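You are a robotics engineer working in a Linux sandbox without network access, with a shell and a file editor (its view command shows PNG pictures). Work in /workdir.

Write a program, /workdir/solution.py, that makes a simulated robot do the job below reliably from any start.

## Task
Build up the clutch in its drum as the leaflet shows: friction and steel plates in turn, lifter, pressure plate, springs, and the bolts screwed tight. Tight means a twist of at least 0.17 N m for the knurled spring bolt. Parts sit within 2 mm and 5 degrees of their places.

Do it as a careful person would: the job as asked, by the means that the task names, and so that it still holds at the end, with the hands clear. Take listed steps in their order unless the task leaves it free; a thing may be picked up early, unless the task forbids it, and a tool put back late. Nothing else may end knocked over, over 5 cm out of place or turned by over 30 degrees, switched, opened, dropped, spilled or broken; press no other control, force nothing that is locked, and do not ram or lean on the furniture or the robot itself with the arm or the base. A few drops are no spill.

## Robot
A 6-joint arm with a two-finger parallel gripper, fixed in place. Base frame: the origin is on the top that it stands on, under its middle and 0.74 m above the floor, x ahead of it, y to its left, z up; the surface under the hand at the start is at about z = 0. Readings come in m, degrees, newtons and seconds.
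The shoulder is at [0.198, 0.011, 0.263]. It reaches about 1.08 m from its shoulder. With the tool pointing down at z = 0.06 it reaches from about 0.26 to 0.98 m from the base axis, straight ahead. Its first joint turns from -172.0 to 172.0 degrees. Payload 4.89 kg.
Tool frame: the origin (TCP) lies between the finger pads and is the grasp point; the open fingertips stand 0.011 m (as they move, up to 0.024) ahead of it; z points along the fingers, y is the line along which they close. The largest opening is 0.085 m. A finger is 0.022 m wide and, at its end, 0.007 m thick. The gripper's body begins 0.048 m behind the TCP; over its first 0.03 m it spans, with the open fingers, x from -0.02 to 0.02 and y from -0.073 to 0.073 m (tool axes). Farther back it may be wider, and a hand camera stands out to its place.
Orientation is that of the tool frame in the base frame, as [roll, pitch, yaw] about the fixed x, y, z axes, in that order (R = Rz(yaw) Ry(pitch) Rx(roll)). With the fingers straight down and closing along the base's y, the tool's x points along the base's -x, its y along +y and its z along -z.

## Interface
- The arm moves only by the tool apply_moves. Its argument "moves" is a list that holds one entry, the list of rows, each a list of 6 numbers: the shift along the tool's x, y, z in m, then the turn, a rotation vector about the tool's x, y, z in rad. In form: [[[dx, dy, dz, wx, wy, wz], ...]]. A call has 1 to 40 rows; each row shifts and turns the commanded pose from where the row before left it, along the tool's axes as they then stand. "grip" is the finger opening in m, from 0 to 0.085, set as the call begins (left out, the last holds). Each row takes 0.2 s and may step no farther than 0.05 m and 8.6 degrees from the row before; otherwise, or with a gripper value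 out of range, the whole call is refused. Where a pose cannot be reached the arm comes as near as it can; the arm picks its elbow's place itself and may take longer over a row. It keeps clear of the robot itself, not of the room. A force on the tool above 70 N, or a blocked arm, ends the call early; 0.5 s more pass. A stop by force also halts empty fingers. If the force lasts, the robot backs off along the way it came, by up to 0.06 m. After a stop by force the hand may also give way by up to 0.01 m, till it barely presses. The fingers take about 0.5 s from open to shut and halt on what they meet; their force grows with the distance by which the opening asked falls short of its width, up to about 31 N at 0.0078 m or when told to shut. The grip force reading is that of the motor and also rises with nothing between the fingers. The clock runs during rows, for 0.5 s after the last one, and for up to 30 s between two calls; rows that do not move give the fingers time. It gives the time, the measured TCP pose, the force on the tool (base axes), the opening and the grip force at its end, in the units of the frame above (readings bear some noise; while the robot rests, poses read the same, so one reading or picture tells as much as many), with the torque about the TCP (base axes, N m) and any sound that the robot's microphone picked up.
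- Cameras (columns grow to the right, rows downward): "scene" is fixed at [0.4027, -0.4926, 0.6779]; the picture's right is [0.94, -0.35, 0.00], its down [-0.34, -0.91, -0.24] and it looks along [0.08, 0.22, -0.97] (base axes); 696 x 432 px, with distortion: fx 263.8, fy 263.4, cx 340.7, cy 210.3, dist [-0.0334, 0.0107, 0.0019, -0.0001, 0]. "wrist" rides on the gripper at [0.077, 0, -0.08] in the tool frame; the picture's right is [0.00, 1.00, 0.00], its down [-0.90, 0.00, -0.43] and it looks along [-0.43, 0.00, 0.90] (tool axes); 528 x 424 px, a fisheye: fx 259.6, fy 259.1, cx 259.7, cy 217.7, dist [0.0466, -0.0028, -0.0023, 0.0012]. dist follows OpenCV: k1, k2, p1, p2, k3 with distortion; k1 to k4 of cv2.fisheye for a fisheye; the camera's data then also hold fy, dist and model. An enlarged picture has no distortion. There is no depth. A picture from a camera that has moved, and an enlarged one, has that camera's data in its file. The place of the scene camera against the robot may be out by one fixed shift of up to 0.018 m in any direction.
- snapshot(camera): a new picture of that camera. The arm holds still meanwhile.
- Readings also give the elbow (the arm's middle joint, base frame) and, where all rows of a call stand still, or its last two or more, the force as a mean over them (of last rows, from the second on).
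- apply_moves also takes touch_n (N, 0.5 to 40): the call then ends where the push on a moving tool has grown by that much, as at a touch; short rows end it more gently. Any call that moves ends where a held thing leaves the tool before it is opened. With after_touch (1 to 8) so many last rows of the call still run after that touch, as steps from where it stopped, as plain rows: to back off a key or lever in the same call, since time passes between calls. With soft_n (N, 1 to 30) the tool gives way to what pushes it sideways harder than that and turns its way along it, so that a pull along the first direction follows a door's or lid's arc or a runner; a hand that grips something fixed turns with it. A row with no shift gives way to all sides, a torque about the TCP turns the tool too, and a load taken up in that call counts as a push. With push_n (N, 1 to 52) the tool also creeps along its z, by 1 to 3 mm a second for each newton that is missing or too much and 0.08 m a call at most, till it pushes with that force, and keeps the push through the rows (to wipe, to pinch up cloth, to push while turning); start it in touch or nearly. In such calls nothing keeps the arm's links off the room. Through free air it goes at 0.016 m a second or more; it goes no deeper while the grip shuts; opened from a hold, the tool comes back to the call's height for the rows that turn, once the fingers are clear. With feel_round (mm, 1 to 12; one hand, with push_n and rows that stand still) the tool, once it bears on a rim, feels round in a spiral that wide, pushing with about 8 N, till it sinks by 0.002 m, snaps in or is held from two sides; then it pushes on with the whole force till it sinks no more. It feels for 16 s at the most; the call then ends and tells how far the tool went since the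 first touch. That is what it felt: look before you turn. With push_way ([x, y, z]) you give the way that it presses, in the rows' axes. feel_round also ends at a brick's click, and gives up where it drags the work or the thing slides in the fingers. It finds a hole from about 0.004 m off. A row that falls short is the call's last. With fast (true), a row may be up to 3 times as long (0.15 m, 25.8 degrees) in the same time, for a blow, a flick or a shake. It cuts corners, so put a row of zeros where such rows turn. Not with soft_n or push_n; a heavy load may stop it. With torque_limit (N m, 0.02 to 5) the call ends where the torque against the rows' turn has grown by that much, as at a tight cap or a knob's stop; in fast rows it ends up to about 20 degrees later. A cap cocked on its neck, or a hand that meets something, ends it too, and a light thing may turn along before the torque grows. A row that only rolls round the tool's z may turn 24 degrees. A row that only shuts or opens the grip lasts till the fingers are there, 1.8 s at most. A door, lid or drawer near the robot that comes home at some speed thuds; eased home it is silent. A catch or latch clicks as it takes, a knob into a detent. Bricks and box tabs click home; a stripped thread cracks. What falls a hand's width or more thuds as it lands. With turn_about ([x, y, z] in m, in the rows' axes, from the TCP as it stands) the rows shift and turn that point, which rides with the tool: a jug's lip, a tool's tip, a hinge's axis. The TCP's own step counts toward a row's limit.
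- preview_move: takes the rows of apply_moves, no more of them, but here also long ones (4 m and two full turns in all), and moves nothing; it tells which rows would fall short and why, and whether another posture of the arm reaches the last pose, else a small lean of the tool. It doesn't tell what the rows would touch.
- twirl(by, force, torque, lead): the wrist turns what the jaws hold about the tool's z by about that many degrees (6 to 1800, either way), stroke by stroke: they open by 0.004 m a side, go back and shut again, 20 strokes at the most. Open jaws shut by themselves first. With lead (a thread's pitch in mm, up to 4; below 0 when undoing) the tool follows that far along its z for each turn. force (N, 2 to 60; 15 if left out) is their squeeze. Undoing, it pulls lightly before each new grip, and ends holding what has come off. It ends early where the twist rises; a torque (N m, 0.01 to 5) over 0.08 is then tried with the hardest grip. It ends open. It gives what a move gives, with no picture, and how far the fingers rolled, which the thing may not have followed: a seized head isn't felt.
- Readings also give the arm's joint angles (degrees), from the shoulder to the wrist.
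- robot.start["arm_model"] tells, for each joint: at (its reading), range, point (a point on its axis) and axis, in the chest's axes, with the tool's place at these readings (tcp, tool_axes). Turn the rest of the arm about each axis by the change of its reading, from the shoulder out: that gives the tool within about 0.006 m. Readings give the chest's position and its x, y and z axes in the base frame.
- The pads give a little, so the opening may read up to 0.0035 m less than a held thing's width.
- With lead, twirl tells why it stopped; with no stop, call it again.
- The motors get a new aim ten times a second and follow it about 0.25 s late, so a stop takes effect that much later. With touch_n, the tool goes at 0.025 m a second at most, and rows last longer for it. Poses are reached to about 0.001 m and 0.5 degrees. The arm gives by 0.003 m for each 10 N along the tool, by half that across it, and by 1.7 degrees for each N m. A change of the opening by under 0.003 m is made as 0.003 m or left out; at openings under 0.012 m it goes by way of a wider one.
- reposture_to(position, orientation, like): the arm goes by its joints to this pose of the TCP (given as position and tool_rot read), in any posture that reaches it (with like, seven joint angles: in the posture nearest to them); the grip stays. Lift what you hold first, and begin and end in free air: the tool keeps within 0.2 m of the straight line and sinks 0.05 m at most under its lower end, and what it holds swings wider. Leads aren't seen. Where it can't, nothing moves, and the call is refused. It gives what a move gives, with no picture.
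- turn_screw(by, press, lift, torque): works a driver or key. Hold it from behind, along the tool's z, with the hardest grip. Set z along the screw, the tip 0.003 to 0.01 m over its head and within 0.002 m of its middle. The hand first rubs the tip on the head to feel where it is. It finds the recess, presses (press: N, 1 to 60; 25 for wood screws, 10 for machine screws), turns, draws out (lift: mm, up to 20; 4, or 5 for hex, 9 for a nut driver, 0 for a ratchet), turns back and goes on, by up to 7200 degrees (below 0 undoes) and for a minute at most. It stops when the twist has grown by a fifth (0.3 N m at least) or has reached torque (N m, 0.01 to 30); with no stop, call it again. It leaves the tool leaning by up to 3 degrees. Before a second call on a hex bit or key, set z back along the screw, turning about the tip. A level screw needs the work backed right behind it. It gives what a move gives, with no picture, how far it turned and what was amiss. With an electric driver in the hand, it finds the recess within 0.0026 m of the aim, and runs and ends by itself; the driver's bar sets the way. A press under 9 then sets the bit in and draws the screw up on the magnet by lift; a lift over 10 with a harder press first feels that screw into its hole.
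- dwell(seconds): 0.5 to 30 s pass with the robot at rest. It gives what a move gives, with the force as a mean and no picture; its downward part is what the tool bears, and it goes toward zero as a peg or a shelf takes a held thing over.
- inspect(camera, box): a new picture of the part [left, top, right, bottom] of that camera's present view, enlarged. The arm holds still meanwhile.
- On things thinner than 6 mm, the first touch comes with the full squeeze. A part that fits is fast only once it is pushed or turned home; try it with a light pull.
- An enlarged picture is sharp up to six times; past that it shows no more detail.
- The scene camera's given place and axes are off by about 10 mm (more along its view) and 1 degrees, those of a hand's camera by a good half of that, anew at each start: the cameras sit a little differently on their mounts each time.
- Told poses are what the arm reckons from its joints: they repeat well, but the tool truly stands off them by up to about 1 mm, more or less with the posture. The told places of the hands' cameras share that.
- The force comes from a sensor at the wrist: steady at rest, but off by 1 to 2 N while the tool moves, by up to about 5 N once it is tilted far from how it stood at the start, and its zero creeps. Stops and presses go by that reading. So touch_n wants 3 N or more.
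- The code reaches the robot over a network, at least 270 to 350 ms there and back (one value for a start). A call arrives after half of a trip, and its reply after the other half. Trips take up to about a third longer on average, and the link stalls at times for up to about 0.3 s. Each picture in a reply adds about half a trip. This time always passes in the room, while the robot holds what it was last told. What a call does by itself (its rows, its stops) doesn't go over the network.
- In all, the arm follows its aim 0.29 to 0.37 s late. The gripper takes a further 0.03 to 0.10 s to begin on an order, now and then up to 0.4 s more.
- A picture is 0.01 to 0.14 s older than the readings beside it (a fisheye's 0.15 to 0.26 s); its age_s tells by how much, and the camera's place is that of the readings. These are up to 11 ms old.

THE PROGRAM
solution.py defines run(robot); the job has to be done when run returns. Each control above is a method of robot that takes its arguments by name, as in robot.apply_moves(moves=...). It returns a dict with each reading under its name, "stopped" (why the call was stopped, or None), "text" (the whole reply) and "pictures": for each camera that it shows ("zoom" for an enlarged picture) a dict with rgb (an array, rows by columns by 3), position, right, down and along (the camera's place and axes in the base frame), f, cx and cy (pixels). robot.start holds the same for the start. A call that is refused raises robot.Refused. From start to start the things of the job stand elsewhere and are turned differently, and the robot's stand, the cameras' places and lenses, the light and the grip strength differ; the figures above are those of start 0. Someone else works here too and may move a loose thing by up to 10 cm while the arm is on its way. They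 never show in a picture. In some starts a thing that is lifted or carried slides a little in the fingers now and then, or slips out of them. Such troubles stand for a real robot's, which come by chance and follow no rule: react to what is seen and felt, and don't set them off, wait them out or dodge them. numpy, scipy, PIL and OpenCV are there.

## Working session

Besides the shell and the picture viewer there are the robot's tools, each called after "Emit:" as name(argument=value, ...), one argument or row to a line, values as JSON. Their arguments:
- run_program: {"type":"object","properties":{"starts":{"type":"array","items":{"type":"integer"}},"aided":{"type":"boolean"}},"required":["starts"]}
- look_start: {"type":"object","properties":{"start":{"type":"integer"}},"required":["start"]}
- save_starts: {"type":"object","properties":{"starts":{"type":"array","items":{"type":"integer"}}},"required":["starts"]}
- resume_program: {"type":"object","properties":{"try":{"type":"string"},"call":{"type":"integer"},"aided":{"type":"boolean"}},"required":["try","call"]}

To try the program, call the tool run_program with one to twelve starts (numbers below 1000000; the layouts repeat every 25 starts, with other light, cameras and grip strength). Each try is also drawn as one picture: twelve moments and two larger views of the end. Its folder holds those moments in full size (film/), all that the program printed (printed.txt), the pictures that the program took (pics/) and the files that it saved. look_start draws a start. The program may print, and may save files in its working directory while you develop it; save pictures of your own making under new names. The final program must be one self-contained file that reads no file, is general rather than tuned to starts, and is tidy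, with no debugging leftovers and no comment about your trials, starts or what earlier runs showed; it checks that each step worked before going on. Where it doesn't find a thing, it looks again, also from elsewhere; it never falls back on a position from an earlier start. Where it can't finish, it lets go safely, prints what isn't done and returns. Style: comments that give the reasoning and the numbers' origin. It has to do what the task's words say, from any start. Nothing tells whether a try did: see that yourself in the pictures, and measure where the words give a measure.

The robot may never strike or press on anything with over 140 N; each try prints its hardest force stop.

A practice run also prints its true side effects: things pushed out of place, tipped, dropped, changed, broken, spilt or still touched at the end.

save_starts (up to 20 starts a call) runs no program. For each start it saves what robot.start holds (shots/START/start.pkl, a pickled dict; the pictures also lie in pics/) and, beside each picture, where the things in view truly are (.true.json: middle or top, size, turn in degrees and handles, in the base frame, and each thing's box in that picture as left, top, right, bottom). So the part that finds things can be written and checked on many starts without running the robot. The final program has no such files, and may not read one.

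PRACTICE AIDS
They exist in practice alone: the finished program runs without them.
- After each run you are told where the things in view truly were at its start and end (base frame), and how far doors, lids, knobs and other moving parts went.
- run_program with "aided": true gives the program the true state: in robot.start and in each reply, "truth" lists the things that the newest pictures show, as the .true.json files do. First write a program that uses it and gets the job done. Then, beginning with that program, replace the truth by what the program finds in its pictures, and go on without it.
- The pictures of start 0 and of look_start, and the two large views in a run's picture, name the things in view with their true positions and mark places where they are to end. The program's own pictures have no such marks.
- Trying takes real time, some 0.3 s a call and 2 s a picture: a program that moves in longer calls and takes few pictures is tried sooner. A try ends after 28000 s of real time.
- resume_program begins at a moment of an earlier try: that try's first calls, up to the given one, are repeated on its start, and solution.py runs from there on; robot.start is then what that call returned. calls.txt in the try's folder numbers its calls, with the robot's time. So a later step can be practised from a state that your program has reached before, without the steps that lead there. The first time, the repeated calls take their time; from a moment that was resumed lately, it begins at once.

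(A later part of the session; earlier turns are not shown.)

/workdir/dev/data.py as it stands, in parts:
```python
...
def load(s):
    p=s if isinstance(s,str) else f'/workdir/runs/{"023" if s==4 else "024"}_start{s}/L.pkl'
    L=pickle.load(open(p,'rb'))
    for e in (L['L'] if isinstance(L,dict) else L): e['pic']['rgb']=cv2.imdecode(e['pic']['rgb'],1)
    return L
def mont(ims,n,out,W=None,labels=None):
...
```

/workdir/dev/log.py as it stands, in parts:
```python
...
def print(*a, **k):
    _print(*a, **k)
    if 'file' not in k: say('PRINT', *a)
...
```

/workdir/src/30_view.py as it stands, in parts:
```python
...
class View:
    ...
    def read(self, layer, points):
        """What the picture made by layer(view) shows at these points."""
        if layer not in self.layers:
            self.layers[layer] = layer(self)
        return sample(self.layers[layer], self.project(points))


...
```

```bash
cd /workdir; grep -n "pressure" runs/030_start22/log.txt | cut -c1-250 | head -12;  awk '$1>=800 && $1<=1060' runs/030_start22/log.txt | cut -c1-170 | head -60
```

```text
8:224 c75 p37   examine [pressure plate] [ 516.  -892.9   15.1] -> pressure plate(517.9 -892.3 16.8 y98 t0){err [-0.1 -0.3  0.8] y128 t0}
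135:817 c322 p86   plan pressure plate(517.9 -892.3 16.8 y98 t0){err [-0.1 -0.3  0.8] y128 t0} -> Move(0.7 w24 g0.6 <0.0 lean30 cam-0.5 s1 way1.0> <0.0 lean30 cam-0.5 s1 way1.0>)
136:817 c322 p86 > take pressure plate(517.9 -892.3 16.8 y98 t0){err [-0.1 -0.3  0.8] y128 t0} Move(0.7 w24 g0.6 <0.0 lean30 cam-0.5 s1 way1.0> <0.0 lean30 cam-0.5 s1 way1.0>)
184:1056 c440 p89 ! put Trouble the pressure plate does not go in
185:1056 c440 p89 PRINT Setback: the pressure plate does not go in.
194:1098 c457 p90 > find_again pressure plate [  70.7 -470.2   16. ]
801 c315 p84    . apply_moves  [ 314.  -450.1   91.4] F [-0.2, 0.9, -0.5] Tz -0.01 gap 11.6 stopped in row 7: the force on the tool changed by 
804 c316 p84    . apply_moves  [ 313.6 -450.3   82. ] F [-0.3, 1.3, 0.0] Tz -0.01 gap 11.6 stopped in row 9: the force on the tool changed by 
806 c317 p84    . apply_moves {'grip': 0.0218} [ 314.6 -450.2   82. ] F [0.0, 1.4, -0.4] Tz -0.01 gap 21.6  
810 c318 p84    . apply_moves  [ 314.4 -450.3  131.8] F [0.6, 1.9, -1.3] Tz -0.04 gap 21.6  
817 c322 p86     sits lifter 0.78 (-0.2 0.1 -0.0 y0 t1) {err [ 0.4  0.1 -0.8] y-17 t0}
817 c322 p86   plan pressure plate(517.9 -892.3 16.8 y98 t0){err [-0.1 -0.3  0.8] y128 t0} -> Move(0.7 w24 g0.6 <0.0 lean30 cam-0.5 s1 way1.0> <0.0 lean30 cam-0.5 s1 way1
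817 c322 p86 > take pressure plate(517.9 -892.3 16.8 y98 t0){err [-0.1 -0.3  0.8] y128 t0} Move(0.7 w24 g0.6 <0.0 lean30 cam-0.5 s1 way1.0> <0.0 lean30 cam-0.5 s1 way1.0>
822 c324 p87     confirm 0.78 0.4 0.7
828 c326 p87    . apply_moves  [ 517.1 -889.2   53.6] F [-0.8, 1.8, -1.4] Tz 0.05 gap 36.4  
837 c332 p87    . apply_moves  [ 517.4 -889.    44.3] F [-0.7, 1.9, -1.8] Tz 0.04 gap 36.4  
839 c333 p87    . apply_moves {'grip': 0.0} [ 517.6 -889.3   45.1] F [-0.5, 2.3, 0.4] Tz 0.06 gap 23.2  
842 c334 p87    . apply_moves  [ 518.3 -889.5   89.2] F [0.0, 1.4, -3.5] Tz 0.0 gap 23.2  
842 c335 p88     hold [0.74 0.64 0.65 0.24 0.65 0.64 0.63 0.54] [1.1 0.1 0.6] [ 0. -1.  0.] {err [-0.3 -1.8  0.7] y122 t0} {err [-0.3 -1.2 -0.4] y122 t0} (518.7 -892.2 60
842 c335 p88 > put (310.4 -449.9 62.4 y-0 t0) Seat
850 c337 p89     hold [0.73 0.63 0.38 0.64 0.63 0.63 0.63 0.51] [0.1 0.1 0. ] [-0. -0.  0.] {err [ 0.1  0.2 -0.4] y-96 t1} {err [-0.1  0.1 -0.5] y-96 t1} (310.9 -450.9 10
866 c345 p89    . apply_moves  [ 308.9 -452.2  109.1] F [0.2, 0.8, 0.8] Tz 0.04 gap 23.2 stopped in row 5: the force on the tool changed by 
868 c346 p89    . apply_moves  [ 308.7 -452.5  108.9] F [0.1, 1.3, 1.8] Tz 0.0 gap 23.2 stopped in row 4: the force on the tool changed by 
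870 c347 p89    . apply_moves  [ 308.8 -451.8  112.8] F [1.1, 1.8, -0.4] Tz 0.01 gap 23.2  
909 c353 p89    . apply_moves  [ 311.  -450.   108.7] F [1.5, 1.2, 1.9] Tz 0.05 gap 23.2 stopped in row 5: the force on the tool changed by 
911 c354 p89    . apply_moves  [ 311.  -450.2  108.6] F [1.3, 1.2, 1.7] Tz 0.05 gap 23.2 stopped in row 4: the force on the tool changed by 
913 c355 p89    . apply_moves  [ 311.3 -449.7  112.2] F [1.1, 1.3, -0.4] Tz 0.04 gap 23.2  
923 c361 p89    . apply_moves  [ 308.6 -453.1  108.8] F [1.5, 2.2, 0.9] Tz 0.04 gap 23.2 stopped in row 5: the force on the tool changed by 
924 c362 p89    . apply_moves  [ 308.5 -453.1  108.8] F [1.3, 1.6, 0.6] Tz 0.04 gap 23.2 stopped in row 4: the force on the tool changed by 
926 c363 p89    . apply_moves  [ 308.7 -452.8  113.1] F [1.4, 1.4, -0.8] Tz 0.03 gap 23.2  
932 c366 p89    . apply_moves  [ 308.3 -451.1  108.8] F [1.1, 1.9, 1.4] Tz 0.01 gap 23.2 stopped in row 6: the force on the tool changed by 
933 c367 p89    . apply_moves  [ 308.3 -451.1  108.8] F [0.9, 2.0, 1.3] Tz 0.0 gap 23.2 stopped in row 4: the force on the tool changed by 
935 c368 p89    . apply_moves  [ 308.1 -450.9  112.5] F [1.1, 1.0, -0.7] Tz 0.04 gap 23.2  
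945 c374 p89    . apply_moves  [ 310.4 -452.4  108.9] F [1.3, 1.9, 0.9] Tz 0.02 gap 23.2 stopped in row 5: the force on the tool changed by 
946 c375 p89    . apply_moves  [ 310.4 -452.6  109.1] F [1.6, 0.9, 0.4] Tz 0.06 gap 23.2 stopped in row 4: the force on the tool changed by 
948 c376 p89    . apply_moves  [ 310.6 -452.3  112.5] F [1.0, 1.3, -0.4] Tz 0.02 gap 23.2  
958 c382 p89    . apply_moves  [ 310.8 -449.8  109.2] F [1.6, 1.1, 1.0] Tz 0.05 gap 23.2 stopped in row 6: the force on the tool changed by 
960 c383 p89    . apply_moves  [ 310.9 -449.4  109.1] F [1.5, 1.1, 1.1] Tz 0.03 gap 23.2 stopped in row 4: the force on the tool changed by 
962 c384 p89    . apply_moves  [ 310.9 -449.1  113.2] F [0.9, 1.1, -1.0] Tz 0.01 gap 23.2  
972 c390 p89    . apply_moves  [ 308.1 -453.9  108.3] F [1.5, 1.8, 1.3] Tz 0.08 gap 23.2 stopped in row 6: the force on the tool changed by 
974 c391 p89    . apply_moves  [ 308.2 -453.8  108.2] F [1.6, 1.8, 1.0] Tz 0.06 gap 23.2 stopped in row 4: the force on the tool changed by 
975 c392 p89    . apply_moves  [ 308.2 -453.5  112.2] F [0.9, 1.2, -0.6] Tz 0.02 gap 23.2  
985 c398 p89    . apply_moves  [ 309.5 -450.   108.8] F [0.8, 1.5, 0.6] Tz 0.0 gap 23.2 stopped in row 5: the force on the tool changed by 
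987 c399 p89    . apply_moves  [ 309.5 -450.   108.7] F [0.7, 1.3, 1.0] Tz 0.01 gap 23.2 stopped in row 4: the force on the tool changed by 
989 c400 p89    . apply_moves  [ 309.8 -449.6  112.3] F [1.2, 1.4, -0.7] Tz 0.02 gap 23.2  
998 c406 p89    . apply_moves  [ 309.8 -454.4  108.8] F [1.6, 1.4, 0.7] Tz 0.05 gap 23.2 stopped in row 5: the force on the tool changed by 
1000 c407 p89    . apply_moves  [ 309.9 -454.8  108.4] F [1.8, 1.3, 1.0] Tz 0.04 gap 23.2 stopped in row 4: the force on the tool changed by 
1002 c408 p89    . apply_moves  [ 310.1 -454.5  112.9] F [1.4, 1.6, -0.8] Tz 0.03 gap 23.2  
1012 c414 p89    . apply_moves  [ 311.4 -451.7  108.6] F [1.6, 1.3, 1.0] Tz 0.07 gap 23.2 stopped in row 5: the force on the tool changed by 
1014 c415 p89    . apply_moves  [ 311.5 -451.6  108.6] F [1.2, 1.5, 1.1] Tz 0.05 gap 23.2 stopped in row 4: the force on the tool changed by 
1016 c416 p89    . apply_moves  [ 311.9 -451.   113. ] F [1.2, 1.6, -1.0] Tz 0.02 gap 23.2  
1025 c422 p89    . apply_moves  [ 308.1 -452.6  109.1] F [1.2, 0.8, -0.4] Tz 0.06 gap 23.2 stopped in row 5: the force on the tool changed by 
1027 c423 p89    . apply_moves  [ 308.1 -452.9  108.7] F [0.7, 1.1, 1.0] Tz 0.02 gap 23.2 stopped in row 3: the force on the tool changed by 
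1029 c424 p89    . apply_moves  [ 307.9 -452.6  113. ] F [1.2, 1.5, -0.4] Tz 0.03 gap 23.2  
1038 c430 p89    . apply_moves  [ 311.3 -448.4  108.8] F [1.6, 1.1, 1.3] Tz 0.08 gap 23.2 stopped in row 5: the force on the tool changed by 
1040 c431 p89    . apply_moves  [ 311.4 -448.5  108.6] F [1.5, 0.7, 0.7] Tz 0.07 gap 23.2 stopped in row 4: the force on the tool changed by 
1042 c432 p89    . apply_moves  [ 311.6 -447.8  113.1] F [1.2, 1.4, -0.7] Tz 0.03 gap 23.2  
1052 c438 p89    . apply_moves  [ 307.1 -455.5  108.4] F [1.5, 1.6, 1.4] Tz 0.06 gap 23.2 stopped in row 5: the force on the tool changed by 
1054 c439 p89    . apply_moves  [ 307.  -455.4  108.4] F [1.3, 1.8, 1.7] Tz 0.07 gap 23.2 stopped in row 4: the force on the tool changed by 
1056 c440 p89    . apply_moves  [ 307.  -455.9  112.8] F [1.6, 1.4, -0.3] Tz 0.06 gap 23.2  
1056 c440 p89 ! put Trouble the pressure plate does not go in
1056 c440 p89 PRINT Setback: the pressure plate does not go in.
1058 c441 p89    . apply_moves  [ 309.5 -452.3  136.5] F [1.6, 1.4, -0.9] Tz 0.04 gap 23.2  
1058 c441 p89 > set_down
1058 c441 p89 > put (71.1 -470.2 17.0 y0 t0)
```

```bash
cd /workdir; cat src/50_things.py; cat dev/revt.py dev/ld.py dev/sub.py
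```

```text
# ---------------------------------------------------------------------------------- the things

POSTS = spokes(3, 30)
POST_TOP, SHAFT_TOP, BASKET_TOP = 63.4, 51.5, 72.0


def drum_shape():
    """Base, gear, basket of eight two-faced fingers, hub, nut, hollow shaft and three posts."""
    solids = ([box(np.eye(4), (-85, 85), (-85, 85), (0, 8)), tube(np.eye(4), 75, 17, 30),
               tube(np.eye(4), 68, 8, 37), tube(np.eye(4), 47, 37, 57.4, bore=42.7),
               tube(np.eye(4), 13, 37, 44), tube(np.eye(4), 9.3, 37, SHAFT_TOP, bore=5)]
              + [tube(post, 5, 37, POST_TOP) for post in POSTS]
              + [tube(corner, 7.5, 8, 13) for corner in spokes(4, 104.6, 45 * DEG)]
              + [box(face, (64.3, 68.2), (-9.2, 9.2), (30, BASKET_TOP - 0.5))
                 for first in (-14.5, 14.5) for face in spokes(8, first=first * DEG)])
    finger = [polyline([(68.1, 10.3, BASKET_TOP), (63.9, 26.5, BASKET_TOP), (55.4, 40.9, BASKET_TOP)], 4),
              polyline([(65.2, 9.5, BASKET_TOP), (61.1, 25.3, BASKET_TOP), (52.8, 39.4, BASKET_TOP)], 4)]
    nut = [corner[:3, 3] / MM + 44 * UP for corner in spokes(6, 15.2)]
    return Shape(solids, [rectangle(85, 85, 8, 4), copies(np.vstack(finger), spokes(8)),
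                          polyline(nut, 2.5, closed=True), circle(9.3, SHAFT_TOP), circle(42.7, 57.4, 8),
                          copies(circle(2.95, POST_TOP, 1.2), POSTS)])


def friction_shape():
    """A ring with 24 linings and 8 tabs. Its frame, like the steel plate's, lies in its middle."""
    tab = polyline([(62, -6.5, 1.5), (68.5, -6.5, 1.5), (68.5, 6.5, 1.5), (62, 6.5, 1.5)])
    groove = np.vstack([polyline([(50, y, 1.75), (61, y, 1.75)], 3) for y in (-1, 1)])
    return Shape([tube(np.eye(4), 62, -1.75, 1.5, bore=49)]
                 + [box(spoke, (61, 68.5), (-6.5, 6.5), (-1.5, 1.5)) for spoke in spokes(8)],
                 [circle(49, 1.5, 4), circle(62.2, 1.5, 4), copies(np.vstack([tab, groove]), spokes(8))],
                 paint=(brownness, 50, 61))


def steel_shape():
    """A ring with 8 teeth inside."""
    tooth = polyline([(48.2, -5.2, 1), (45.5, -5.2, 1), (45.5, 5.2, 1), (48.2, 5.2, 1)], 1)
    bore = circle(48.5, 1, 4)
    between_teeth = abs(wrap(np.arctan2(bore[:, 1], bore[:, 0]), 45 * DEG)) > 7 * DEG
    return Shape([tube(np.eye(4), 62, -1, 1, bore=48.5)]
                 + [box(spoke, (45.5, 49), (-5.2, 5.2), (-1, 1)) for spoke in spokes(8)],
                 [circle(62, 1, 4), bore[between_teeth], copies(tooth, spokes(8))], paint=(paleness, 50, 61))


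def pressure_shape():
    """A disc that stands on three cups, with three ribs and a boss that holds a white bearing.
    Its frame lies in the disc's upper face, with a cup on its x."""
    body = [tube(np.eye(4), 61, -6.8, -0.4), tube(np.eye(4), 12.3, 0, 15)]
    rib = np.vstack([polyline([(20, y, 6.5), (44, y, 1.5)], 4) for y in (-1.2, 1.2)])
    return Shape(body + [tube(cup, 11, -17, -6) for cup in POSTS],
                 [circle(61.2, -0.4, 4), circle(61, -6.8, 4), circle(6.4, 16, 1.2), circle(11.1, 16.2, 1.5),
                  copies(circle(9.8, 0, 1.5), POSTS), copies(rib, spokes(3, first=np.pi))],
                 paint=(redness, 42, 58))


def turned_shape(profile, **looks):
    """A round part, from its profile: (radius, height) of each rim, from the bottom up."""
    steps = [(a, b) for a, b in zip(profile, profile[1:]) if a[1] < b[1]]
    solids = [tube(np.eye(4), min(a[0], b[0]), a[1], b[1]) for a, b in steps]
    barrels = [solid for solid, (a, b) in zip(solids, steps) if a[0] == b[0]]
    return Shape(solids, [circle(*rim, 1.6) for rim in profile], barrels, **looks)


DRUM = drum_shape()
FRICTION_SHAPE, STEEL_SHAPE, PRESSURE_SHAPE = friction_shape(), steel_shape(), pressure_shape()
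LIFTER_SHAPE = turned_shape([(3, -12.7), (4, -11.5), (4, -1.8), (10.4, -1.8), (10.4, 1.8), (5.9, 2.1), (5.9, 13.3),
                             (5, 14.4)], paint=(darkness, 0, 6))
SPRING_SHAPE = turned_shape([(8.25, -15), (8.25, 15)], paint=(yellowness, 0, 8), tone=yellowness, outline_only=True)
BOLT_SHAPE = turned_shape([(2, -27), (2.85, -25.7), (2.85, -6), (11.4, -6), (12, -5.4), (12, 4.8), (10.7, 6)],
                          paint=(yellowness, 0, 8), tone=brass_tone, outline_only=True)


def any_way(most=180):
    """Postures with the z axis all round, 15 degrees apart, up to that far from upright."""
    return [turn(z=heading) @ turn(y=tilt * DEG) for tilt in range(0, most + 1, 15)
            for heading in compass(max(1, round(24 * np.sin(tilt * DEG))))]


def sight_drum(view, guess):
    """The drum's pose from one picture alone, with its support. The drum is tall, so its look
    changes with the place: the search is repeated from where it led."""
    pose = guess
    for half in (0.04, 0.012, 0.006):
        postures = [turn(z=yaw_of(pose) + angle * DEG) for angle in range(-9, 10, 3)]
        pose = max((next(slider(DRUM, view, pose[:3, 3] + lift * half * UP, half, 1.5 * MM)(postures), (0, pose))
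                    for lift in (-0.3, 0, 0.3)), key=lambda place: place[0])[1]
    # Base and basket look the same after a quarter turn; the posts do not.
    poses = [fit(DRUM, pose @ quarter, [view], 4 * MM, (5, 5, 10, 1, 1, 3)) for quarter in spokes(4)]
    return max(((support(DRUM, pose, [view]), pose) for pose in poses), key=lambda place: place[0])


def calibrate(sightings):
    """From pairs of a view and the drum's pose in it: the one drum pose, and the camera's offset
    from its told place on the mount, that explain them all."""
    marks = DRUM.edges[::12, :3]
    first = level(sightings[0][1])

    def unpack(x):
        return shift(*x[:3] * MM) @ first @ turn(z=x[3] * DEG), shift(*x[4:7] * MM) @ turn(*x[7:] * DEG)

    def misses(x):
        drum, fix = unpack(x)
        seen = [(view.project(carry(drum, marks), view.told @ fix) - view.project(carry(pose, marks))).ravel()
                for view, pose in sightings]
        # The drum stands on the bench; the mount is stated to be off by some 6 mm and 0.6 degrees.
        return np.concatenate(seen + [[drum[2, 3] / (0.3 * MM)], x[4:7] / 6, x[7:] / 0.6])

    return unpack(least_squares(misses, np.zeros(10), loss="soft_l1", f_scale=2.0).x)


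class Fixture(Shape):
    """A thing that stays where it is. marks(x, y) tells, for offsets in mm, which regions of the
    bench should show a colour (True) and which should not (False) where it stands."""

    def __init__(self, name, solids, edges, marks, barrels=(), ribs=()):
        super().__init__(solids, edges, barrels)
        self.name, self.marks, self.ribs = name, marks, ribs

    def find(self, views, centre, solids):
        """Its best pose in pictures that each show some of the bench, as (support, pose)."""
        grid = level_grid(centre + 10 * MM * UP, 0.72, 4 * MM)
        # A place is read mostly from the picture that saw it from nearest by.
        weights = [view.shows(grid, solids) / np.linalg.norm(grid - view.eye, axis=-1) ** 12 for view in views]
        maps = {}

        def stencils(x, y):
            for region, colour, wanted in self.marks(x, y):
                if colour not in maps:
                    total = sum(weight * view.read(colour, grid) for weight, view in zip(weights, views))
                    maps[colour] = [np.float32((share + 0.15) / (sum(weights) + 1))
                                    for share in (sum(weights) - total, total)]
                yield region, maps[colour][wanted]

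        half = np.linalg.norm(self.edges[:, :2], axis=1).max() + 0.04
        poses = [fit(self, pose @ quarter, views, 10 * MM, (15, 15, 0.2, 0.1, 0.1, 4), solids)
                 for _, pose in itertools.islice(stencil_places(grid, stencils, half, compass(90)), 2)
                 for quarter in spokes(4)[:2 if self.ribs else 1]]
        return max(((support(self, pose, views, solids, MM), level(pose)) for pose in poses),
                   key=lambda place: place[0])


def leaflet_fixture():
    """A sheet 420 mm wide that leans back by 28 degrees; its frame lies in the middle of its foot,
    with y to the back."""
    sheet = shift(z=2 * MM) @ turn(x=62 * DEG)
    solids = [box(sheet, (-210, 210), (0, 302), (-150, 3))]
    edges = copies(polyline([(-210, 120, 3), (-210, 0, 3), (210, 0, 3), (210, 120, 3)], 8), [sheet])

    def marks(x, y):
        return [((abs(x) < 205) & (y > 2) & (y < 14), paleness, True),
                ((abs(x) < 205) & (y > 2) & (y < 90), woodness, False),
                ((abs(x) < 205) & (y > -25) & (y < -5), woodness, True),
                ((abs(x) > 222) & (abs(x) < 260) & (y > -10) & (y < 14), paleness, False)]

    return Fixture("leaflet", solids, [edges], marks)


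def stand_fixture():
    """A wooden board with four black sockets and three steel pegs."""
    sockets = [shift(x * MM, -25 * MM) for x in (-90, -30, 30, 90)]
    pegs = [shift(x * MM, 28 * MM) for x in (-60, 0, 60)]
    barrels = [tube(socket, 8.4, 8, 30) for socket in sockets] + [tube(peg, 3.6, 8, 16) for peg in pegs]
    edges = [rectangle(120, 50, 8, 8), copies(circle(8.4, 30), sockets), copies(circle(3.6, 16), pegs)]

    def marks(x, y):
        socket, peg = (np.min([np.hypot(x - at[0, 3] / MM, y - at[1, 3] / MM) for at in row], 0)
                       for row in (sockets, pegs))
        return [(socket < 7, darkness, True), (peg < 4, woodness, False), (peg < 4, darkness, False),
                ((peg > 8) & (peg < 20), woodness, True), ((socket > 18) & (socket < 30), woodness, True),
                ((socket > 18) & (socket < 30), darkness, False)]

    return Fixture("stand", [box(np.eye(4), (-120, 120), (-50, 50), (0, 8))] + barrels, edges, marks, barrels)


def mat_fixture(length, width, ribs):
    """A dark mat (half sizes) with pairs of ribs along its x, on which the plates lie."""
    solids = ([box(np.eye(4), (-length, length), (-width, width), (0, 6))]
              + [box(np.eye(4), (3 - length, length - 3), (y - 2.5, y + 2.5), (6, 14)) for y in ribs])
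    edges = [rectangle(length, width, 6, 8), copies(rectangle(length - 3, 2.5, 14, 12), [shift(y=y * MM) for y in ribs])]

    def marks(x, y):
        beyond = np.maximum(abs(x) - length, abs(y) - width)
        sides = [side & (beyond > 4) & (beyond < 20) for side in (x > length, x < -length, y > width, y < -width)]
        return ([((beyond > -14) & (beyond < -2), darkness, True), (beyond < 0, darkness, True)]
                + [(side, woodness, True) for side in sides])

    return Fixture("mat", solids, edges, marks, ribs=ribs)


LEAFLET, STAND = leaflet_fixture(), stand_fixture()
LOW_FIXTURES = [mat_fixture(166.5, 161.5, (-115, -53, 53, 115)), mat_fixture(81.5, 77.5, (-31, 31)), STAND]
# In the leaflet's frame: the back strip of the bench, where cans stand, and the wall.
BACKGROUND = [box(np.eye(4), (-3000, 3000), (80, 200), (0, 230)), box(np.eye(4), (-3000, 3000), (160, 900), (0, 2000))]
# replays review / confirm / examine offline on logged pictures
exec(open('/workdir/dev/data.py').read())
import types
K={k.name:k for k in KINDS}
def say(*a): print(*a)
def truth_err(k,p): return ''
def P(T): return f"({T[0,3]/MM:.1f} {T[1,3]/MM:.1f} {T[2,3]/MM:.1f} y{yaw_of(T)/DEG:.0f} t{tilt_of(T)/DEG:.0f})"
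def bench_at(L,i,n=2):
    E=L['L']; b=Bench(None,None); b.drum,b.leaflet,b.fixtures=L['drum'],L['leaflet'],{LOW_FIXTURES[k]:p for k,p in L['fixtures'].items()}
    b.arm=types.SimpleNamespace(kin=types.SimpleNamespace(foot=np.array([.06,0,.263])))
    for nm,p,f in E[i]['parts']: (b.fitted if f else b.loose).append(Part(K[nm],p))
    it=itertools.cycle([VV(e) for e in E[i:i+n]])
    b.camera=types.SimpleNamespace(go_see=lambda *a:True,shoot=lambda *a:next(it))
    return b
def VV(e): return View(e['pic'],e['fix'],hand_blocks(e['tool'],e['gap']),e['target'])
if __name__=='__main__' and sys.argv[0].endswith('revt.py'):
    for s,i,kind in ((4,115,BOLT),(6,112,SPRING)):
        L=load(f'runs/029_start{s}/L.pkl'); b=bench_at(L,i); print([p.kind.name for p in b.review(b.fitted[-1:]+b.fitted[8:9])]); p=b.fitted.pop()
        if s==6: b.fitted.pop(8)
        r=b.examine([kind],np.r_[p.centre[:2],0.075]); print(r and P(r.pose),[(t['centre'],t['tilt']) for t in L['L'][i]['truth'] if 'spring' in t['name']])
    L=load('runs/029_start4/L.pkl')
    for i in (86,94,112):
        b=bench_at(L,i,1); b.confirm(min(b.loose,key=lambda p:np.linalg.norm(p.centre-L['L'][i]['target'])))
import os,pickle,time,sys,json,glob
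exec(''.join(open(f'/workdir/src/{f}').read() for f in sorted(os.listdir('/workdir/src'))))
np.set_printoptions(suppress=True,linewidth=200,legacy='1.25')
def sub(path, old, new, count=1):
    import glob
    path = glob.glob(f'/workdir/src/{path}*')[0] if '/' not in path else path
    s = open(path).read()
    assert s.count(old) >= 1, (path, old)
    open(path, 'w').write(s.replace(old, new, count))
def cut(path, first, last, new):
    """replace from `first` up to (not including) `last` (None = end)"""
    import glob
    path = glob.glob(f'/workdir/src/{path}*')[0] if '/' not in path else path
    s = open(path).read()
    a = s.index(first); b = len(s) if last is None else s.index(last, a + 1)
    open(path, 'w').write(s[:a] + new + s[b:])
```

```bash
cd /workdir; export OMP_NUM_THREADS=1; python - <<'E'
exec(open('dev/revt.py').read())
L=load('runs/029_start3/L.pkl')
import json
fs=sorted(glob.glob('runs/030_start22/pics/*'))
print(len(fs),fs[70:80])
E
cat src/30_view.py
```

```text
190 ['runs/030_start22/pics/087_zoom.json', 'runs/030_start22/pics/087_zoom.png', 'runs/030_start22/pics/089_zoom.json', 'runs/030_start22/pics/089_zoom.png', 'runs/030_start22/pics/092_zoom.json', 'runs/030_start22/pics/092_zoom.png', 'runs/030_start22/pics/096_zoom.json', 'runs/030_start22/pics/096_zoom.png', 'runs/030_start22/pics/098_zoom.json', 'runs/030_start22/pics/098_zoom.png']


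# ------------------------------------------------------------------------------------ pictures

def hand_blocks(tool, gap):
    """What the wrist camera sees of the hand: pad, back and linkage of each finger, and the body."""
    tip, half = fingertip(gap) / MM, gap / 2 / MM
    finger = [((-11.5, 11.5), (half, half + 8), (tip - 38, tip + 0.7)),
              ((-8, 8), (half + 7, half + 14.5), (tip - 38, tip - 4)),
              ((-21, 21), (half, half + 22), (-60, tip - 34)),
              ((-12, 12), (half + 13, half + 38), (-60, tip - 40))]
    return ([box(tool @ turn(z=side), *spans) for side in compass(2) for spans in finger]
            + [box(tool, (-24, 24), (-60, 60), (-75, -44))])


class View:
    """An enlarged picture, which is a plain pinhole picture, with its camera's pose."""

    def __init__(self, picture, fix=np.eye(4), hand=(), target=(0, 0, 0)):
        self.rgb = np.asarray(picture["rgb"], np.float32)
        self.f, self.centre = picture["f"], np.array([picture["cx"], picture["cy"]])
        self.told = shift(*picture["position"])
        self.told[:3, :3] = Rotation.from_matrix(
            np.transpose([picture[axis] for axis in ("right", "down", "along")])).as_matrix()
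        self.pose = self.told @ fix
        self.hand, self.target = list(hand), target
        self.layers = {}

    @property
    def eye(self):
        return self.pose[:3, 3]

    def project(self, points, pose=None):
        local = carry(inverse(self.pose if pose is None else pose), points)
        return self.f * local[..., :2] / np.maximum(local[..., 2:], MM) + self.centre

    def rays(self, pixels):
        flat = (np.asarray(pixels, float) - self.centre) / self.f
        return unit(np.concatenate([flat, np.ones_like(flat[..., :1])], -1) @ self.pose[:3, :3].T)

    def hit(self, pixels, height):
        """Where the pixels' rays meet the level plane at that height."""
        rays = self.rays(pixels)
        return self.eye + rays * (height - self.eye[2]) / np.minimum(rays[..., 2:], -1e-3)

    def grain(self, point):
        """The size of a pixel at that point; no less than 0.2 mm, the width of a worn edge."""
        return max(carry(inverse(self.pose), point)[2] / self.f, 0.2 * MM)

    def frames(self, points):
        """Which points lie within the picture."""
        pixels = self.project(points)
        return ((pixels > 3) & (pixels < np.array(self.rgb.shape[1::-1]) - 4)).all(-1)

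    def shows(self, points, solids=()):
        """Which points lie within the picture, and off the outlines of the hand and these solids."""
        clear = np.ones(self.rgb.shape[:2], np.uint8)
        for block in self.hand:
            corners = self.project(carry(block.pose, CORNERS * block.size))
            cv2.fillConvexPoly(clear, cv2.convexHull(corners.clip(-2e4, 2e4).astype(np.int32)), 0)
        shown = sample(clear, self.project(points), cv2.INTER_NEAREST, cv2.BORDER_CONSTANT) > 0
        for solid in solids:
            shown[shown] = solid.chord(points[shown], self.eye) == 0
        return shown

    def read(self, layer, points):
        """What the picture made by layer(view) shows at these points."""
        if layer not in self.layers:
            self.layers[layer] = layer(self)
        return sample(self.layers[layer], self.project(points))


def sample(image, pixels, way=cv2.INTER_LINEAR, border=cv2.BORDER_REPLICATE):
    grid = np.asarray(pixels, np.float32).clip(-3e4, 3e4)
    if grid.size == 0:
        return np.zeros(grid.shape[:-1] + image.shape[2:], image.dtype)
    values = cv2.remap(image, grid.reshape(len(grid), -1, 2), None, way, borderMode=border)
    return values.reshape(grid.shape[:-1] + image.shape[2:])


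def level_grid(centre, half, pitch):
    """A square of points on the level plane through the centre; rows run along y."""
    steps = np.arange(-round(half / pitch), round(half / pitch) + 1) * pitch
    x, y = np.meshgrid(steps, steps)
    return np.stack([x, y, 0 * x], -1) + centre


def ramp(value, low, high):
    return np.clip((value - low) / (high - low), 0, 1).astype(np.float32)


# Colours are told by ratios, which hold in any brightness. Typical values (R, G, B): wood 165, 140,
# 100; the drum's base 35, 57, 95; the linings 170, 115, 85. A small offset calms the grain in the dark.

def channels(view, offset=6):
    return np.moveaxis(view.rgb + offset, -1, 0)


def blueness(view):
    red, green, blue = channels(view)
    return ramp(blue / red, 1.25, 1.6) * ramp(blue / green, 1.12, 1.3)


def woodness(view):
    red, green, blue = channels(view)
    return ramp(red / blue, 1.16, 1.28) * ramp(green / blue, 1.08, 1.16) * ramp(red / green, 1.7, 1.45)


def brownness(view):
    red, green, blue = channels(view)
    return ramp(red / blue, 1.14, 1.26) * ramp(red / green, 2.2, 1.8) * ramp(red * blue / green ** 2, 0.88, 0.96)


def redness(view):
    red, green, blue = channels(view)
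    return ramp(red / np.maximum(green, blue), 1.7, 2.1)


def greyness(view):
    red, _, blue = channels(view)
    return ramp(red / blue, 1.35, 1.2) * ramp(blue / red, 1.6, 1.35)


def darkness(view):
    """Dark grey or black: the mats, the lifter and the stand's sockets."""
    brightness = view.rgb.mean(-1)
    return np.maximum(greyness(view) * ramp(brightness, 135, 100), ramp(brightness, 55, 35))


def paleness(view):
    return greyness(view) * ramp(view.rgb.mean(-1), 80, 115)


def yellowness(view):
    """Springs and bolt heads, with the 3 mm gaps between a spring's coils closed."""
    red, green, blue = channels(view, 12)
    size = 2 * round(2 * MM / view.grain(view.target)) + 1
    return cv2.morphologyEx(ramp(np.minimum(red, green) / blue, 1.8, 2.6), cv2.MORPH_CLOSE,
                            cv2.getStructuringElement(cv2.MORPH_ELLIPSE, (size, size)))


def even_tone(view):
    """The square root makes an edge nearly as clear in shade as in full light."""
    return np.sqrt(view.rgb + 6) / 4.5


def brass_tone(view):
    """Paints a bolt's head flat, as its knurling would be taken for its outline."""
    head = yellowness(view)[..., None]
    return even_tone(view) * (1 - head) + head * np.float32([3, 2.6, 0.5])


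def best_places(grid, postures, scores, spacing):
    """Yields (score, pose) over a grid of places, best first and at least spacing apart;
    scores(posture) rates every place for one posture."""
    best, which = np.zeros(grid.shape[:2]), np.zeros(grid.shape[:2], int)
    for index, posture in enumerate(postures):
        score = scores(posture)
        which[score > best] = index
        best = np.maximum(best, score)
    while best.max() > 0:
        at = np.unravel_index(best.argmax(), best.shape)
        yield best[at], shift(*grid[at]) @ postures[which[at]]
        best[np.linalg.norm(grid - grid[at], axis=-1) < spacing] = 0


def stencil_places(grid, stencils, half, yaws):
    """Slides stencils over maps of the bench. stencils(x, y) gives, for offsets in mm, pairs of a
    region and the map of what should be seen in it; a place scores the product of their means."""
    offsets = level_grid(np.zeros(3), half, grid[0, 1, 0] - grid[0, 0, 0]) / MM

    def scores(posture):
        x, y, _ = np.moveaxis(carry(inverse(posture), offsets), -1, 0)
        return np.prod([cv2.filter2D(evidence, -1, region.astype(np.float32) / region.sum())
                        for region, evidence in stencils(x, y)], 0)

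    return best_places(grid * [1, 1, 0], [turn(z=yaw) for yaw in yaws], scores, half)


def drum_guesses(view):
    """Likely places of the drum's blue base, 170 mm square, of which the gear leaves the corners."""
    grid = level_grid(10 * MM * UP, 1.0, 4 * MM)
    blue, wood = (view.read(colour, grid) * view.shows(grid) for colour in (blueness, woodness))
    bench = ramp(cv2.blur(wood, (70, 70)), 0, 0.3)

    def stencils(x, y):
        square, radius = np.maximum(abs(x), abs(y)), np.hypot(x, y)
        return [((square < 83) & (radius > 78), blue), (radius < 65, (1 - blue) * (1 - wood)),
                ((square > 92) & (square < 115), (1 - blue) * bench)]

    return stencil_places(grid, stencils, 0.165, compass(48)[:12])


class Camera:
    """The wrist camera: where to hold it, and its pictures."""

    # The fingertips show 13 degrees below the picture's middle, so things are best seen above it.
    GAZE = turn(x=17 * DEG)

    def __init__(self, arm):
        self.arm = arm
        picture = arm.robot.start["pictures"]["wrist"]
        self.f, self.centre = picture["f"], np.array([picture["cx"], picture["cy"]])
        self.size = np.array(np.shape(picture["rgb"])[1::-1])
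        self.told_mount = inverse(arm.pose) @ View(picture).told
        self.fix = np.eye(4)

    @property
    def mount(self):
        return self.told_mount @ self.fix

    def shoot(self, target, radius):
        """An enlarged picture of a ball round the target."""
        arm = self.arm
        local = carry(inverse(arm.pose @ self.mount), target)
        far = np.linalg.norm(local)
        # In a fisheye the distance from the picture's middle goes with the angle.
        half = np.clip(1.05 * self.f * np.arcsin(min(radius / far, 1)), 40, 175)
        middle = self.centre + self.f * np.arccos(local[2] / far) * unit(local[:2])
        middle = np.clip(middle, half, self.size - 1 - half)
        reply = arm.robot.inspect(camera="wrist", box=[int(v) for v in (*middle - half, *middle + half)])
        return View(reply["pictures"]["zoom"], self.fix, hand_blocks(arm.pose, arm.gap), target)

    def go_see(self, target, distance, solids, wish=UP, unlike=()):
        """Brings the camera to where it has a free sight of the target: near the direction wished
        for, well off the directions in unlike, and with little travel. Tells whether it could."""
        arm, gap = self.arm, OPEN
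        ways = np.array([UP] + [(turn(z=heading) @ turn(y=slope * DEG))[:3, 2]
                                for slope in (12, 24, 36, 48, 60) for heading in compass(12)])
        sight = target + ways[:, None] * np.linspace(0.03, distance, 25)[:, None]
        cost = np.arccos(np.clip(ways @ unit(wish), -1, 1))
        cost += 150 * (0.012 - room_round(np.pad(sight, ((0, 0), (0, 0), (0, 1))), solids, 0.012))
        for other in unlike:
            cost += 4 * np.maximum(40 * DEG - np.arccos(np.clip(ways @ unit(other), -1, 1)), 0)
        back = turn(y=np.pi) @ inverse(self.mount @ self.GAZE)
        farther, rolls = (1, 1.3, 1.8), compass(12)
        ends = np.array([shift(z=distance * more) @ turn(z=roll) @ back for more in farther for roll in rolls])
        poses = (np.array([along(target, way) for way in ways])[:, None] @ ends).reshape(-1, 4, 4)
        cost = (cost[:, None] + 1.5 * np.repeat(farther, len(rolls))).ravel()
        cost += 0.3 * np.arccos(-poses[:, 2, 2].clip(-1, 1))
        sides, poses = np.repeat([arm.side, -arm.side], len(poses)), np.concatenate([poses, poses])
        q = arm.kin.joints(poses, sides)
        cost = np.r_[cost, cost] + 0.12 * abs(q - arm.q).sum(1) - 0.15 * sides
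        order = np.argsort(cost)[:np.isfinite(cost).sum()]
        for batch in np.array_split(order, len(order) // 60 + 1):
            free = batch[arm.room(poses[batch], q[batch], gap, solids + [CLUTTER]) > 0.015]
            if any(arm.travel(poses[i], sides[i], solids, gap) for i in free[:3]):
                return True
        return False
```

```bash
cd /workdir; export OMP_NUM_THREADS=1; ls runs/030_start22/pics | grep png | sed -n 30,40p | tr '\n' ' '; python - <<'E'
exec(open('dev/revt.py').read())
ims=[cv2.imread(f)[...,::-1] for f in sorted(glob.glob('runs/030_start22/pics/*zoom.png'))[37:39]]
L=load('runs/030_start8/L.pkl')
mont(ims,2,'dev/o.png')
E
grep -nE "sits|Setback|examine|confirm" runs/030_start8/log.txt | sed -n '/sits pressure/,$p' | cut -c1-200 | head -50
```

```text
072_zoom.png 074_zoom.png 077_zoom.png 080_zoom.png 082_zoom.png 085_zoom.png 087_zoom.png 089_zoom.png 092_zoom.png 096_zoom.png 098_zoom.png 143:817 c319 p91     sits pressure plate 0.81 (0.2 0.0 0.4 y0 t0) {err [-0.5  0.9  0.3] y150 t0}
148:826 c321 p92     confirm 0.81 0.5 0.2
160:915 c348 p96     sits pressure plate 0.81 (-0.1 -0.4 0.6 y-0 t0) {err [-0.5  0.9  0.3] y150 t0}
161:915 c348 p96     sits spring 0.54 (0.8 -1.5 -1.3 y0 t1) {err [-0.5  0.8 -1.2] y58 t180}
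165:928 c350 p97     confirm 0.81 0.7 0.5
176:1018 c377 p101     sits pressure plate 0.71 (0.0 -0.4 0.1 y-1 t0) {err [-0.5  0.9  0.3] y150 t0}
177:1018 c377 p101     sits spring 0.47 (1.4 -0.9 -1.8 y0 t2) {err [-1.5  0.8 -1.2] y58 t180}
178:1018 c377 p101     sits spring 0.53 (-2.1 -0.8 -0.0 y0 t1) {err [-0.5  0.9 -1.2] y15 t0}
181:1050 c380 p102     confirm 0.69 0.3 0.9
194:1113 c410 p106   examine [spring] [ 70.8 352.5   9.3] -> spring(69.9 351.5 8.3 y-44 t90){err [-0.1 -0.5  0.3] y-134 t90}
197:1121 c412 p107     confirm 0.94 0.8 1.7
208:1177 c437 p111     sits pressure plate 0.8 (0.7 -0.6 0.5 y-1 t0) {err [-0.5  0.9  0.3] y150 t0}
209:1177 c437 p111     sits spring 0.59 (1.3 -0.2 1.7 y-0 t1) {err [-1.5  0.8 -1.2] y58 t180}
210:1177 c437 p111     sits spring 0.52 (-2.5 -0.6 -1.7 y-0 t2) {err [-0.5  0.9 -1.2] y15 t0}
211:1177 c437 p111     sits spring 0.51 (-0.8 0.0 2.9 y0 t1) {err [-1.6  0.9 -1.2] y-29 t0}
217:1198 c441 p112     confirm 0.92 1.0 1.1
229:1264 c468 p116     sits pressure plate 0.72 (0.7 -0.5 -0.7 y-0 t2) {err [-0.5  0.9  0.3] y150 t0}
230:1264 c468 p116     sits spring 0.47 (-0.7 -0.3 -0.2 y-0 t2) {err [-0.5  0.9 -1.2] y15 t0}
231:1264 c468 p116     sits spring 0.49 (-2.1 1.5 -2.5 y0 t2) {err [-1.6  0.9 -1.2] y-29 t0}
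232:1264 c468 p116     sits bolt 0.71 (1.0 -0.6 -1.8 y0 t1) {err [-0.5  0.8 -0.7] y45 t0}
237:1285 c472 p117     confirm 0.96 1.0 0.2
249:1354 c501 p121     sits pressure plate 0.8 (0.5 -0.6 0.3 y-0 t0) {err [-0.5  0.9  0.3] y150 t0}
250:1354 c501 p121     sits spring 0.41 (-0.5 0.1 -5.1 y0 t3) {err [-1.6  0.9 -1.2] y-29 t0}
251:1354 c501 p121     sits bolt 0.86 (0.4 -0.4 -0.1 y-0 t2) {err [-0.5  0.8 -0.7] y45 t0}
252:1354 c501 p121     sits bolt 0.84 (-0.5 -0.1 -0.5 y-0 t4) {err [-0.5  0.9 -0.7] y84 t0}
253:1354 c501 p121 PRINT Setback: a spring is not in its place.
255:1363 c505 p123   examine [spring] [294.4 324.9  60.8] -> None
257:1386 c515 p128     sits pressure plate 0.75 (0.2 -0.7 0.6 y-1 t0) {err [-0.5  0.9  0.3] y150 t0}
258:1386 c515 p128     sits bolt 0.72 (0.6 -0.8 -1.2 y-0 t3) {err [-0.5  0.8 -0.7] y45 t0}
259:1386 c515 p128     sits bolt 0.81 (-0.7 0.2 0.4 y0 t4) {err [-0.5  0.9 -0.7] y84 t0}
262:1492 c546 p142   examine [spring] [224.5 371.3  77.3] -> None
263:1511 c554 p146   examine [spring] [295.9 327.1  77.3] -> None
264:1520 c558 p148   examine [spring] [336.7 347.5  77.3] -> spring(341.5 349.6 80.7 y91 t16){err [ 0.5 -0.4 18.7] y58 t180}
267:1563 c561 p149     confirm 0.42 3.2 1.9
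269:1563 c561 p149 PRINT Setback: a spring is not where it was seen.
271:1570 c565 p151   examine [spring] [341.5 349.6  75. ] -> spring(341.1 349.1 76.7 y-73 t8){err [ 0.1 -0.9 14.7] y58 t180}
274:1607 c567 p152     confirm 0.29 0.0 0.0
276:1607 c567 p152 PRINT Setback: a spring is not where it was seen.
278:1617 c571 p154   examine [spring] [341.1 349.1  75. ] -> spring(340.7 349.1 79.1 y128 t14){err [-0.3 -0.9 17.1] y58 t180}
281:1634 c573 p155     confirm 0.67 3.0 3.0
283:1634 c573 p155 PRINT Setback: a spring is not where it was seen.
285:1642 c577 p157   examine [spring] [340.7 349.1  75. ] -> spring(340.6 350.3 77.7 y119 t22){err [-0.4  0.3 15.7] y58 t180}
288:1680 c579 p158     confirm 0.21 1.4 0.1
290:1680 c579 p158 PRINT Setback: a spring is not where it was seen.
292:1688 c583 p160   examine [spring] [340.6 350.3  75. ] -> spring(341.5 347.8 79.8 y-166 t13){err [ 0.5 -2.2 17.8] y58 t180}
295:1725 c585 p161     confirm 0.63 3.6 7.4
297:1725 c585 p161 PRINT Setback: a spring is not where it was seen.
299:1733 c589 p163   examine [spring] [341.5 347.8  75. ] -> spring(340.4 350.1 74.8 y-69 t13){err [-0.6  0.1 12.8] y58 t180}
302:1770 c591 p164     confirm 0.06 0.0 0.0
304:1770 c591 p164 PRINT Setback: a spring is not where it was seen.
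```

View /workdir/dev/o.png

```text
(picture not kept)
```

```bash
cd /workdir; export OMP_NUM_THREADS=1; grep -nE "sits|Setback|examine|confirm|hold" runs/030_start23/log.txt | sed -n '/sits pressure/,$p' | cut -c1-220 | sed -n 16,50p; python - <<'E'
exec(open('dev/revt.py').read())
L=load('runs/030_start8/L.pkl')['L']
mont([L[i]['pic']['rgb'] for i in (110,111,120,121)],2,'dev/o.png')
E
```

```text
247:2074 c686 p213     sits pressure plate 0.76 (0.3 -0.3 0.2 y0 t0) {err [ 0.7 -0.4  1. ] y-60 t0}
248:2074 c686 p213     sits spring 0.5 (1.0 -1.2 -1.9 y-0 t1) {err [ 0.7 -0.4 -0.5] y49 t180}
249:2074 c686 p213     sits spring 0.46 (-0.2 -0.8 -4.2 y0 t2) {err [ 0.6  0.6 -0.5] y-58 t180}
250:2074 c686 p213     sits spring 0.47 (0.6 1.6 -2.3 y0 t1) {err [ 0.7 -0.4 -0.5] y-75 t180}
255:2081 c688 p214     confirm 0.05 3.2 0.7
257:2081 c688 p214 PRINT Setback: a bolt is not where it was seen.
259:2090 c692 p216   examine [bolt] [ 187.7 -156.7   11.7] -> None
261:2124 c704 p222   examine [bolt] [ 251.5 -150.1   15.1] -> bolt(256.9 -131.3 5.5 y-99 t5){err [  0.    0.7 -21.9] y-52 t180}
266:2134 c706 p223     confirm 0.98 0.2 0.2
271:2156 c716 p224     hold [0.97 0.83 0.83 0.83] [ 0.5 -0.   0.4] [-0. -0. -0.] {err [  0.2   1.  -21.3] y-52 t180} {err [  0.1   1.6 -21.3] y-52 t180} (256.0 -130.4 50.2 y-84 t5)
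273:2161 c718 p225     hold [0.99 0.84 0.84 0.84] [-0. -0. -0.] [-0.  0. -0.] {err [ -0.1  -0.  -21.6] y-58 t175} {err [ -0.1  -0.  -21.7] y-58 t175} (549.9 -340.0 132.8 y-90 t0)
277:2191 c732 p227     sits pressure plate 0.77 (-0.1 0.1 -0.2 y0 t0) {err [ 0.7 -0.4  1. ] y-60 t0}
278:2191 c732 p227     sits spring 0.51 (-2.5 -0.6 -2.2 y-0 t1) {err [ 0.6  0.6 -0.5] y-58 t180}
279:2191 c732 p227     sits spring 0.58 (-0.1 0.1 0.8 y-0 t1) {err [ 0.7 -0.4 -0.5] y-75 t180}
280:2191 c732 p227     sits bolt 0.64 (0.6 -0.5 -5.8 y0 t3) {err [  0.7   0.6 -15. ] y-57 t180}
281:2191 c732 p227 PRINT Setback: a bolt is not in its place.
283:2199 c736 p229   examine [bolt] [ 550.7 -340.4   75. ] -> bolt(550.1 -341.3 82.3 y59 t5){err [ -0.4  -1.1 -21.2] y-57 t180}
284:2210 c740 p231     sits pressure plate 0.74 (-0.0 0.2 -0.0 y0 t0) {err [ 0.7 -0.4  1. ] y-60 t0}
285:2210 c740 p231     sits spring 0.52 (-2.5 -0.4 -2.2 y-0 t1) {err [ 0.6  0.6 -0.5] y-58 t180}
286:2210 c740 p231     sits spring 0.53 (-0.2 0.1 0.3 y0 t1) {err [ 0.7 -0.4 -0.5] y-75 t180}
288:2223 c742 p232     confirm 0.73 0.7 2.2
293:2236 c747 p233     hold [0.59 0.47 0.45 0.46] [0.1 0.  0.1] [ 0. -0. -0.] {err [ -0.8  -1.4 -21.4] y-57 t180} {err [ -0.8  -1.4 -21.5] y-57 t180} (533.7 -368.6 112.9 y59 t5)
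295:2242 c749 p234     hold [0.46 0.32 0.31 0.31] [ 0.1 -0.   0.1] [ 0. -0. -0.] {err [-21.2   0.1   0.5] y-93 t95} {err [-21.3   0.1   0.5] y-93 t95} (592.2 -90.9 56.5 y-0 t90)
301:2277 c766 p236   examine [bolt] [591.  -91.1  13. ] -> bolt(592.8 -89.8 11.8 y180 t90){err [ 0.3  0.1 -0.2] y-91 t90}
302:2288 c770 p238     sits pressure plate 0.77 (0.2 -0.1 0.1 y0 t0) {err [ 0.7 -0.4  1. ] y-60 t0}
303:2288 c770 p238     sits spring 0.49 (0.8 -1.0 -2.5 y-0 t1) {err [ 0.7 -0.4 -0.5] y49 t180}
304:2288 c770 p238     sits spring 0.41 (-2.8 0.4 -1.0 y-0 t1) {err [ 0.6  0.6 -0.5] y-58 t180}
305:2288 c770 p238     sits spring 0.51 (-0.4 -0.8 -6.1 y-0 t1) {err [ 0.7 -0.4 -0.5] y-75 t180}
306:2288 c770 p238 PRINT Setback: a spring is not in its place.
308:2296 c774 p240   examine [spring] [ 524.7 -295.4   61.5] -> None
310:2319 c784 p245     sits pressure plate 0.73 (-0.1 -0.0 0.2 y0 t0) {err [ 0.7 -0.4  1. ] y-60 t0}
311:2319 c784 p245     sits spring 0.5 (0.8 -0.7 -2.2 y0 t1) {err [ 0.7 -0.4 -0.5] y49 t180}
312:2319 c784 p245     sits spring 0.41 (-2.8 0.2 -0.5 y0 t1) {err [ 0.6  0.6 -0.5] y-58 t180}
315:2453 c818 p261   examine [spring] [299.6 -55.1  15.1] -> None
316:2473 c826 p265   examine [spring] [ 549.  -339.3   78. ] -> None
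```

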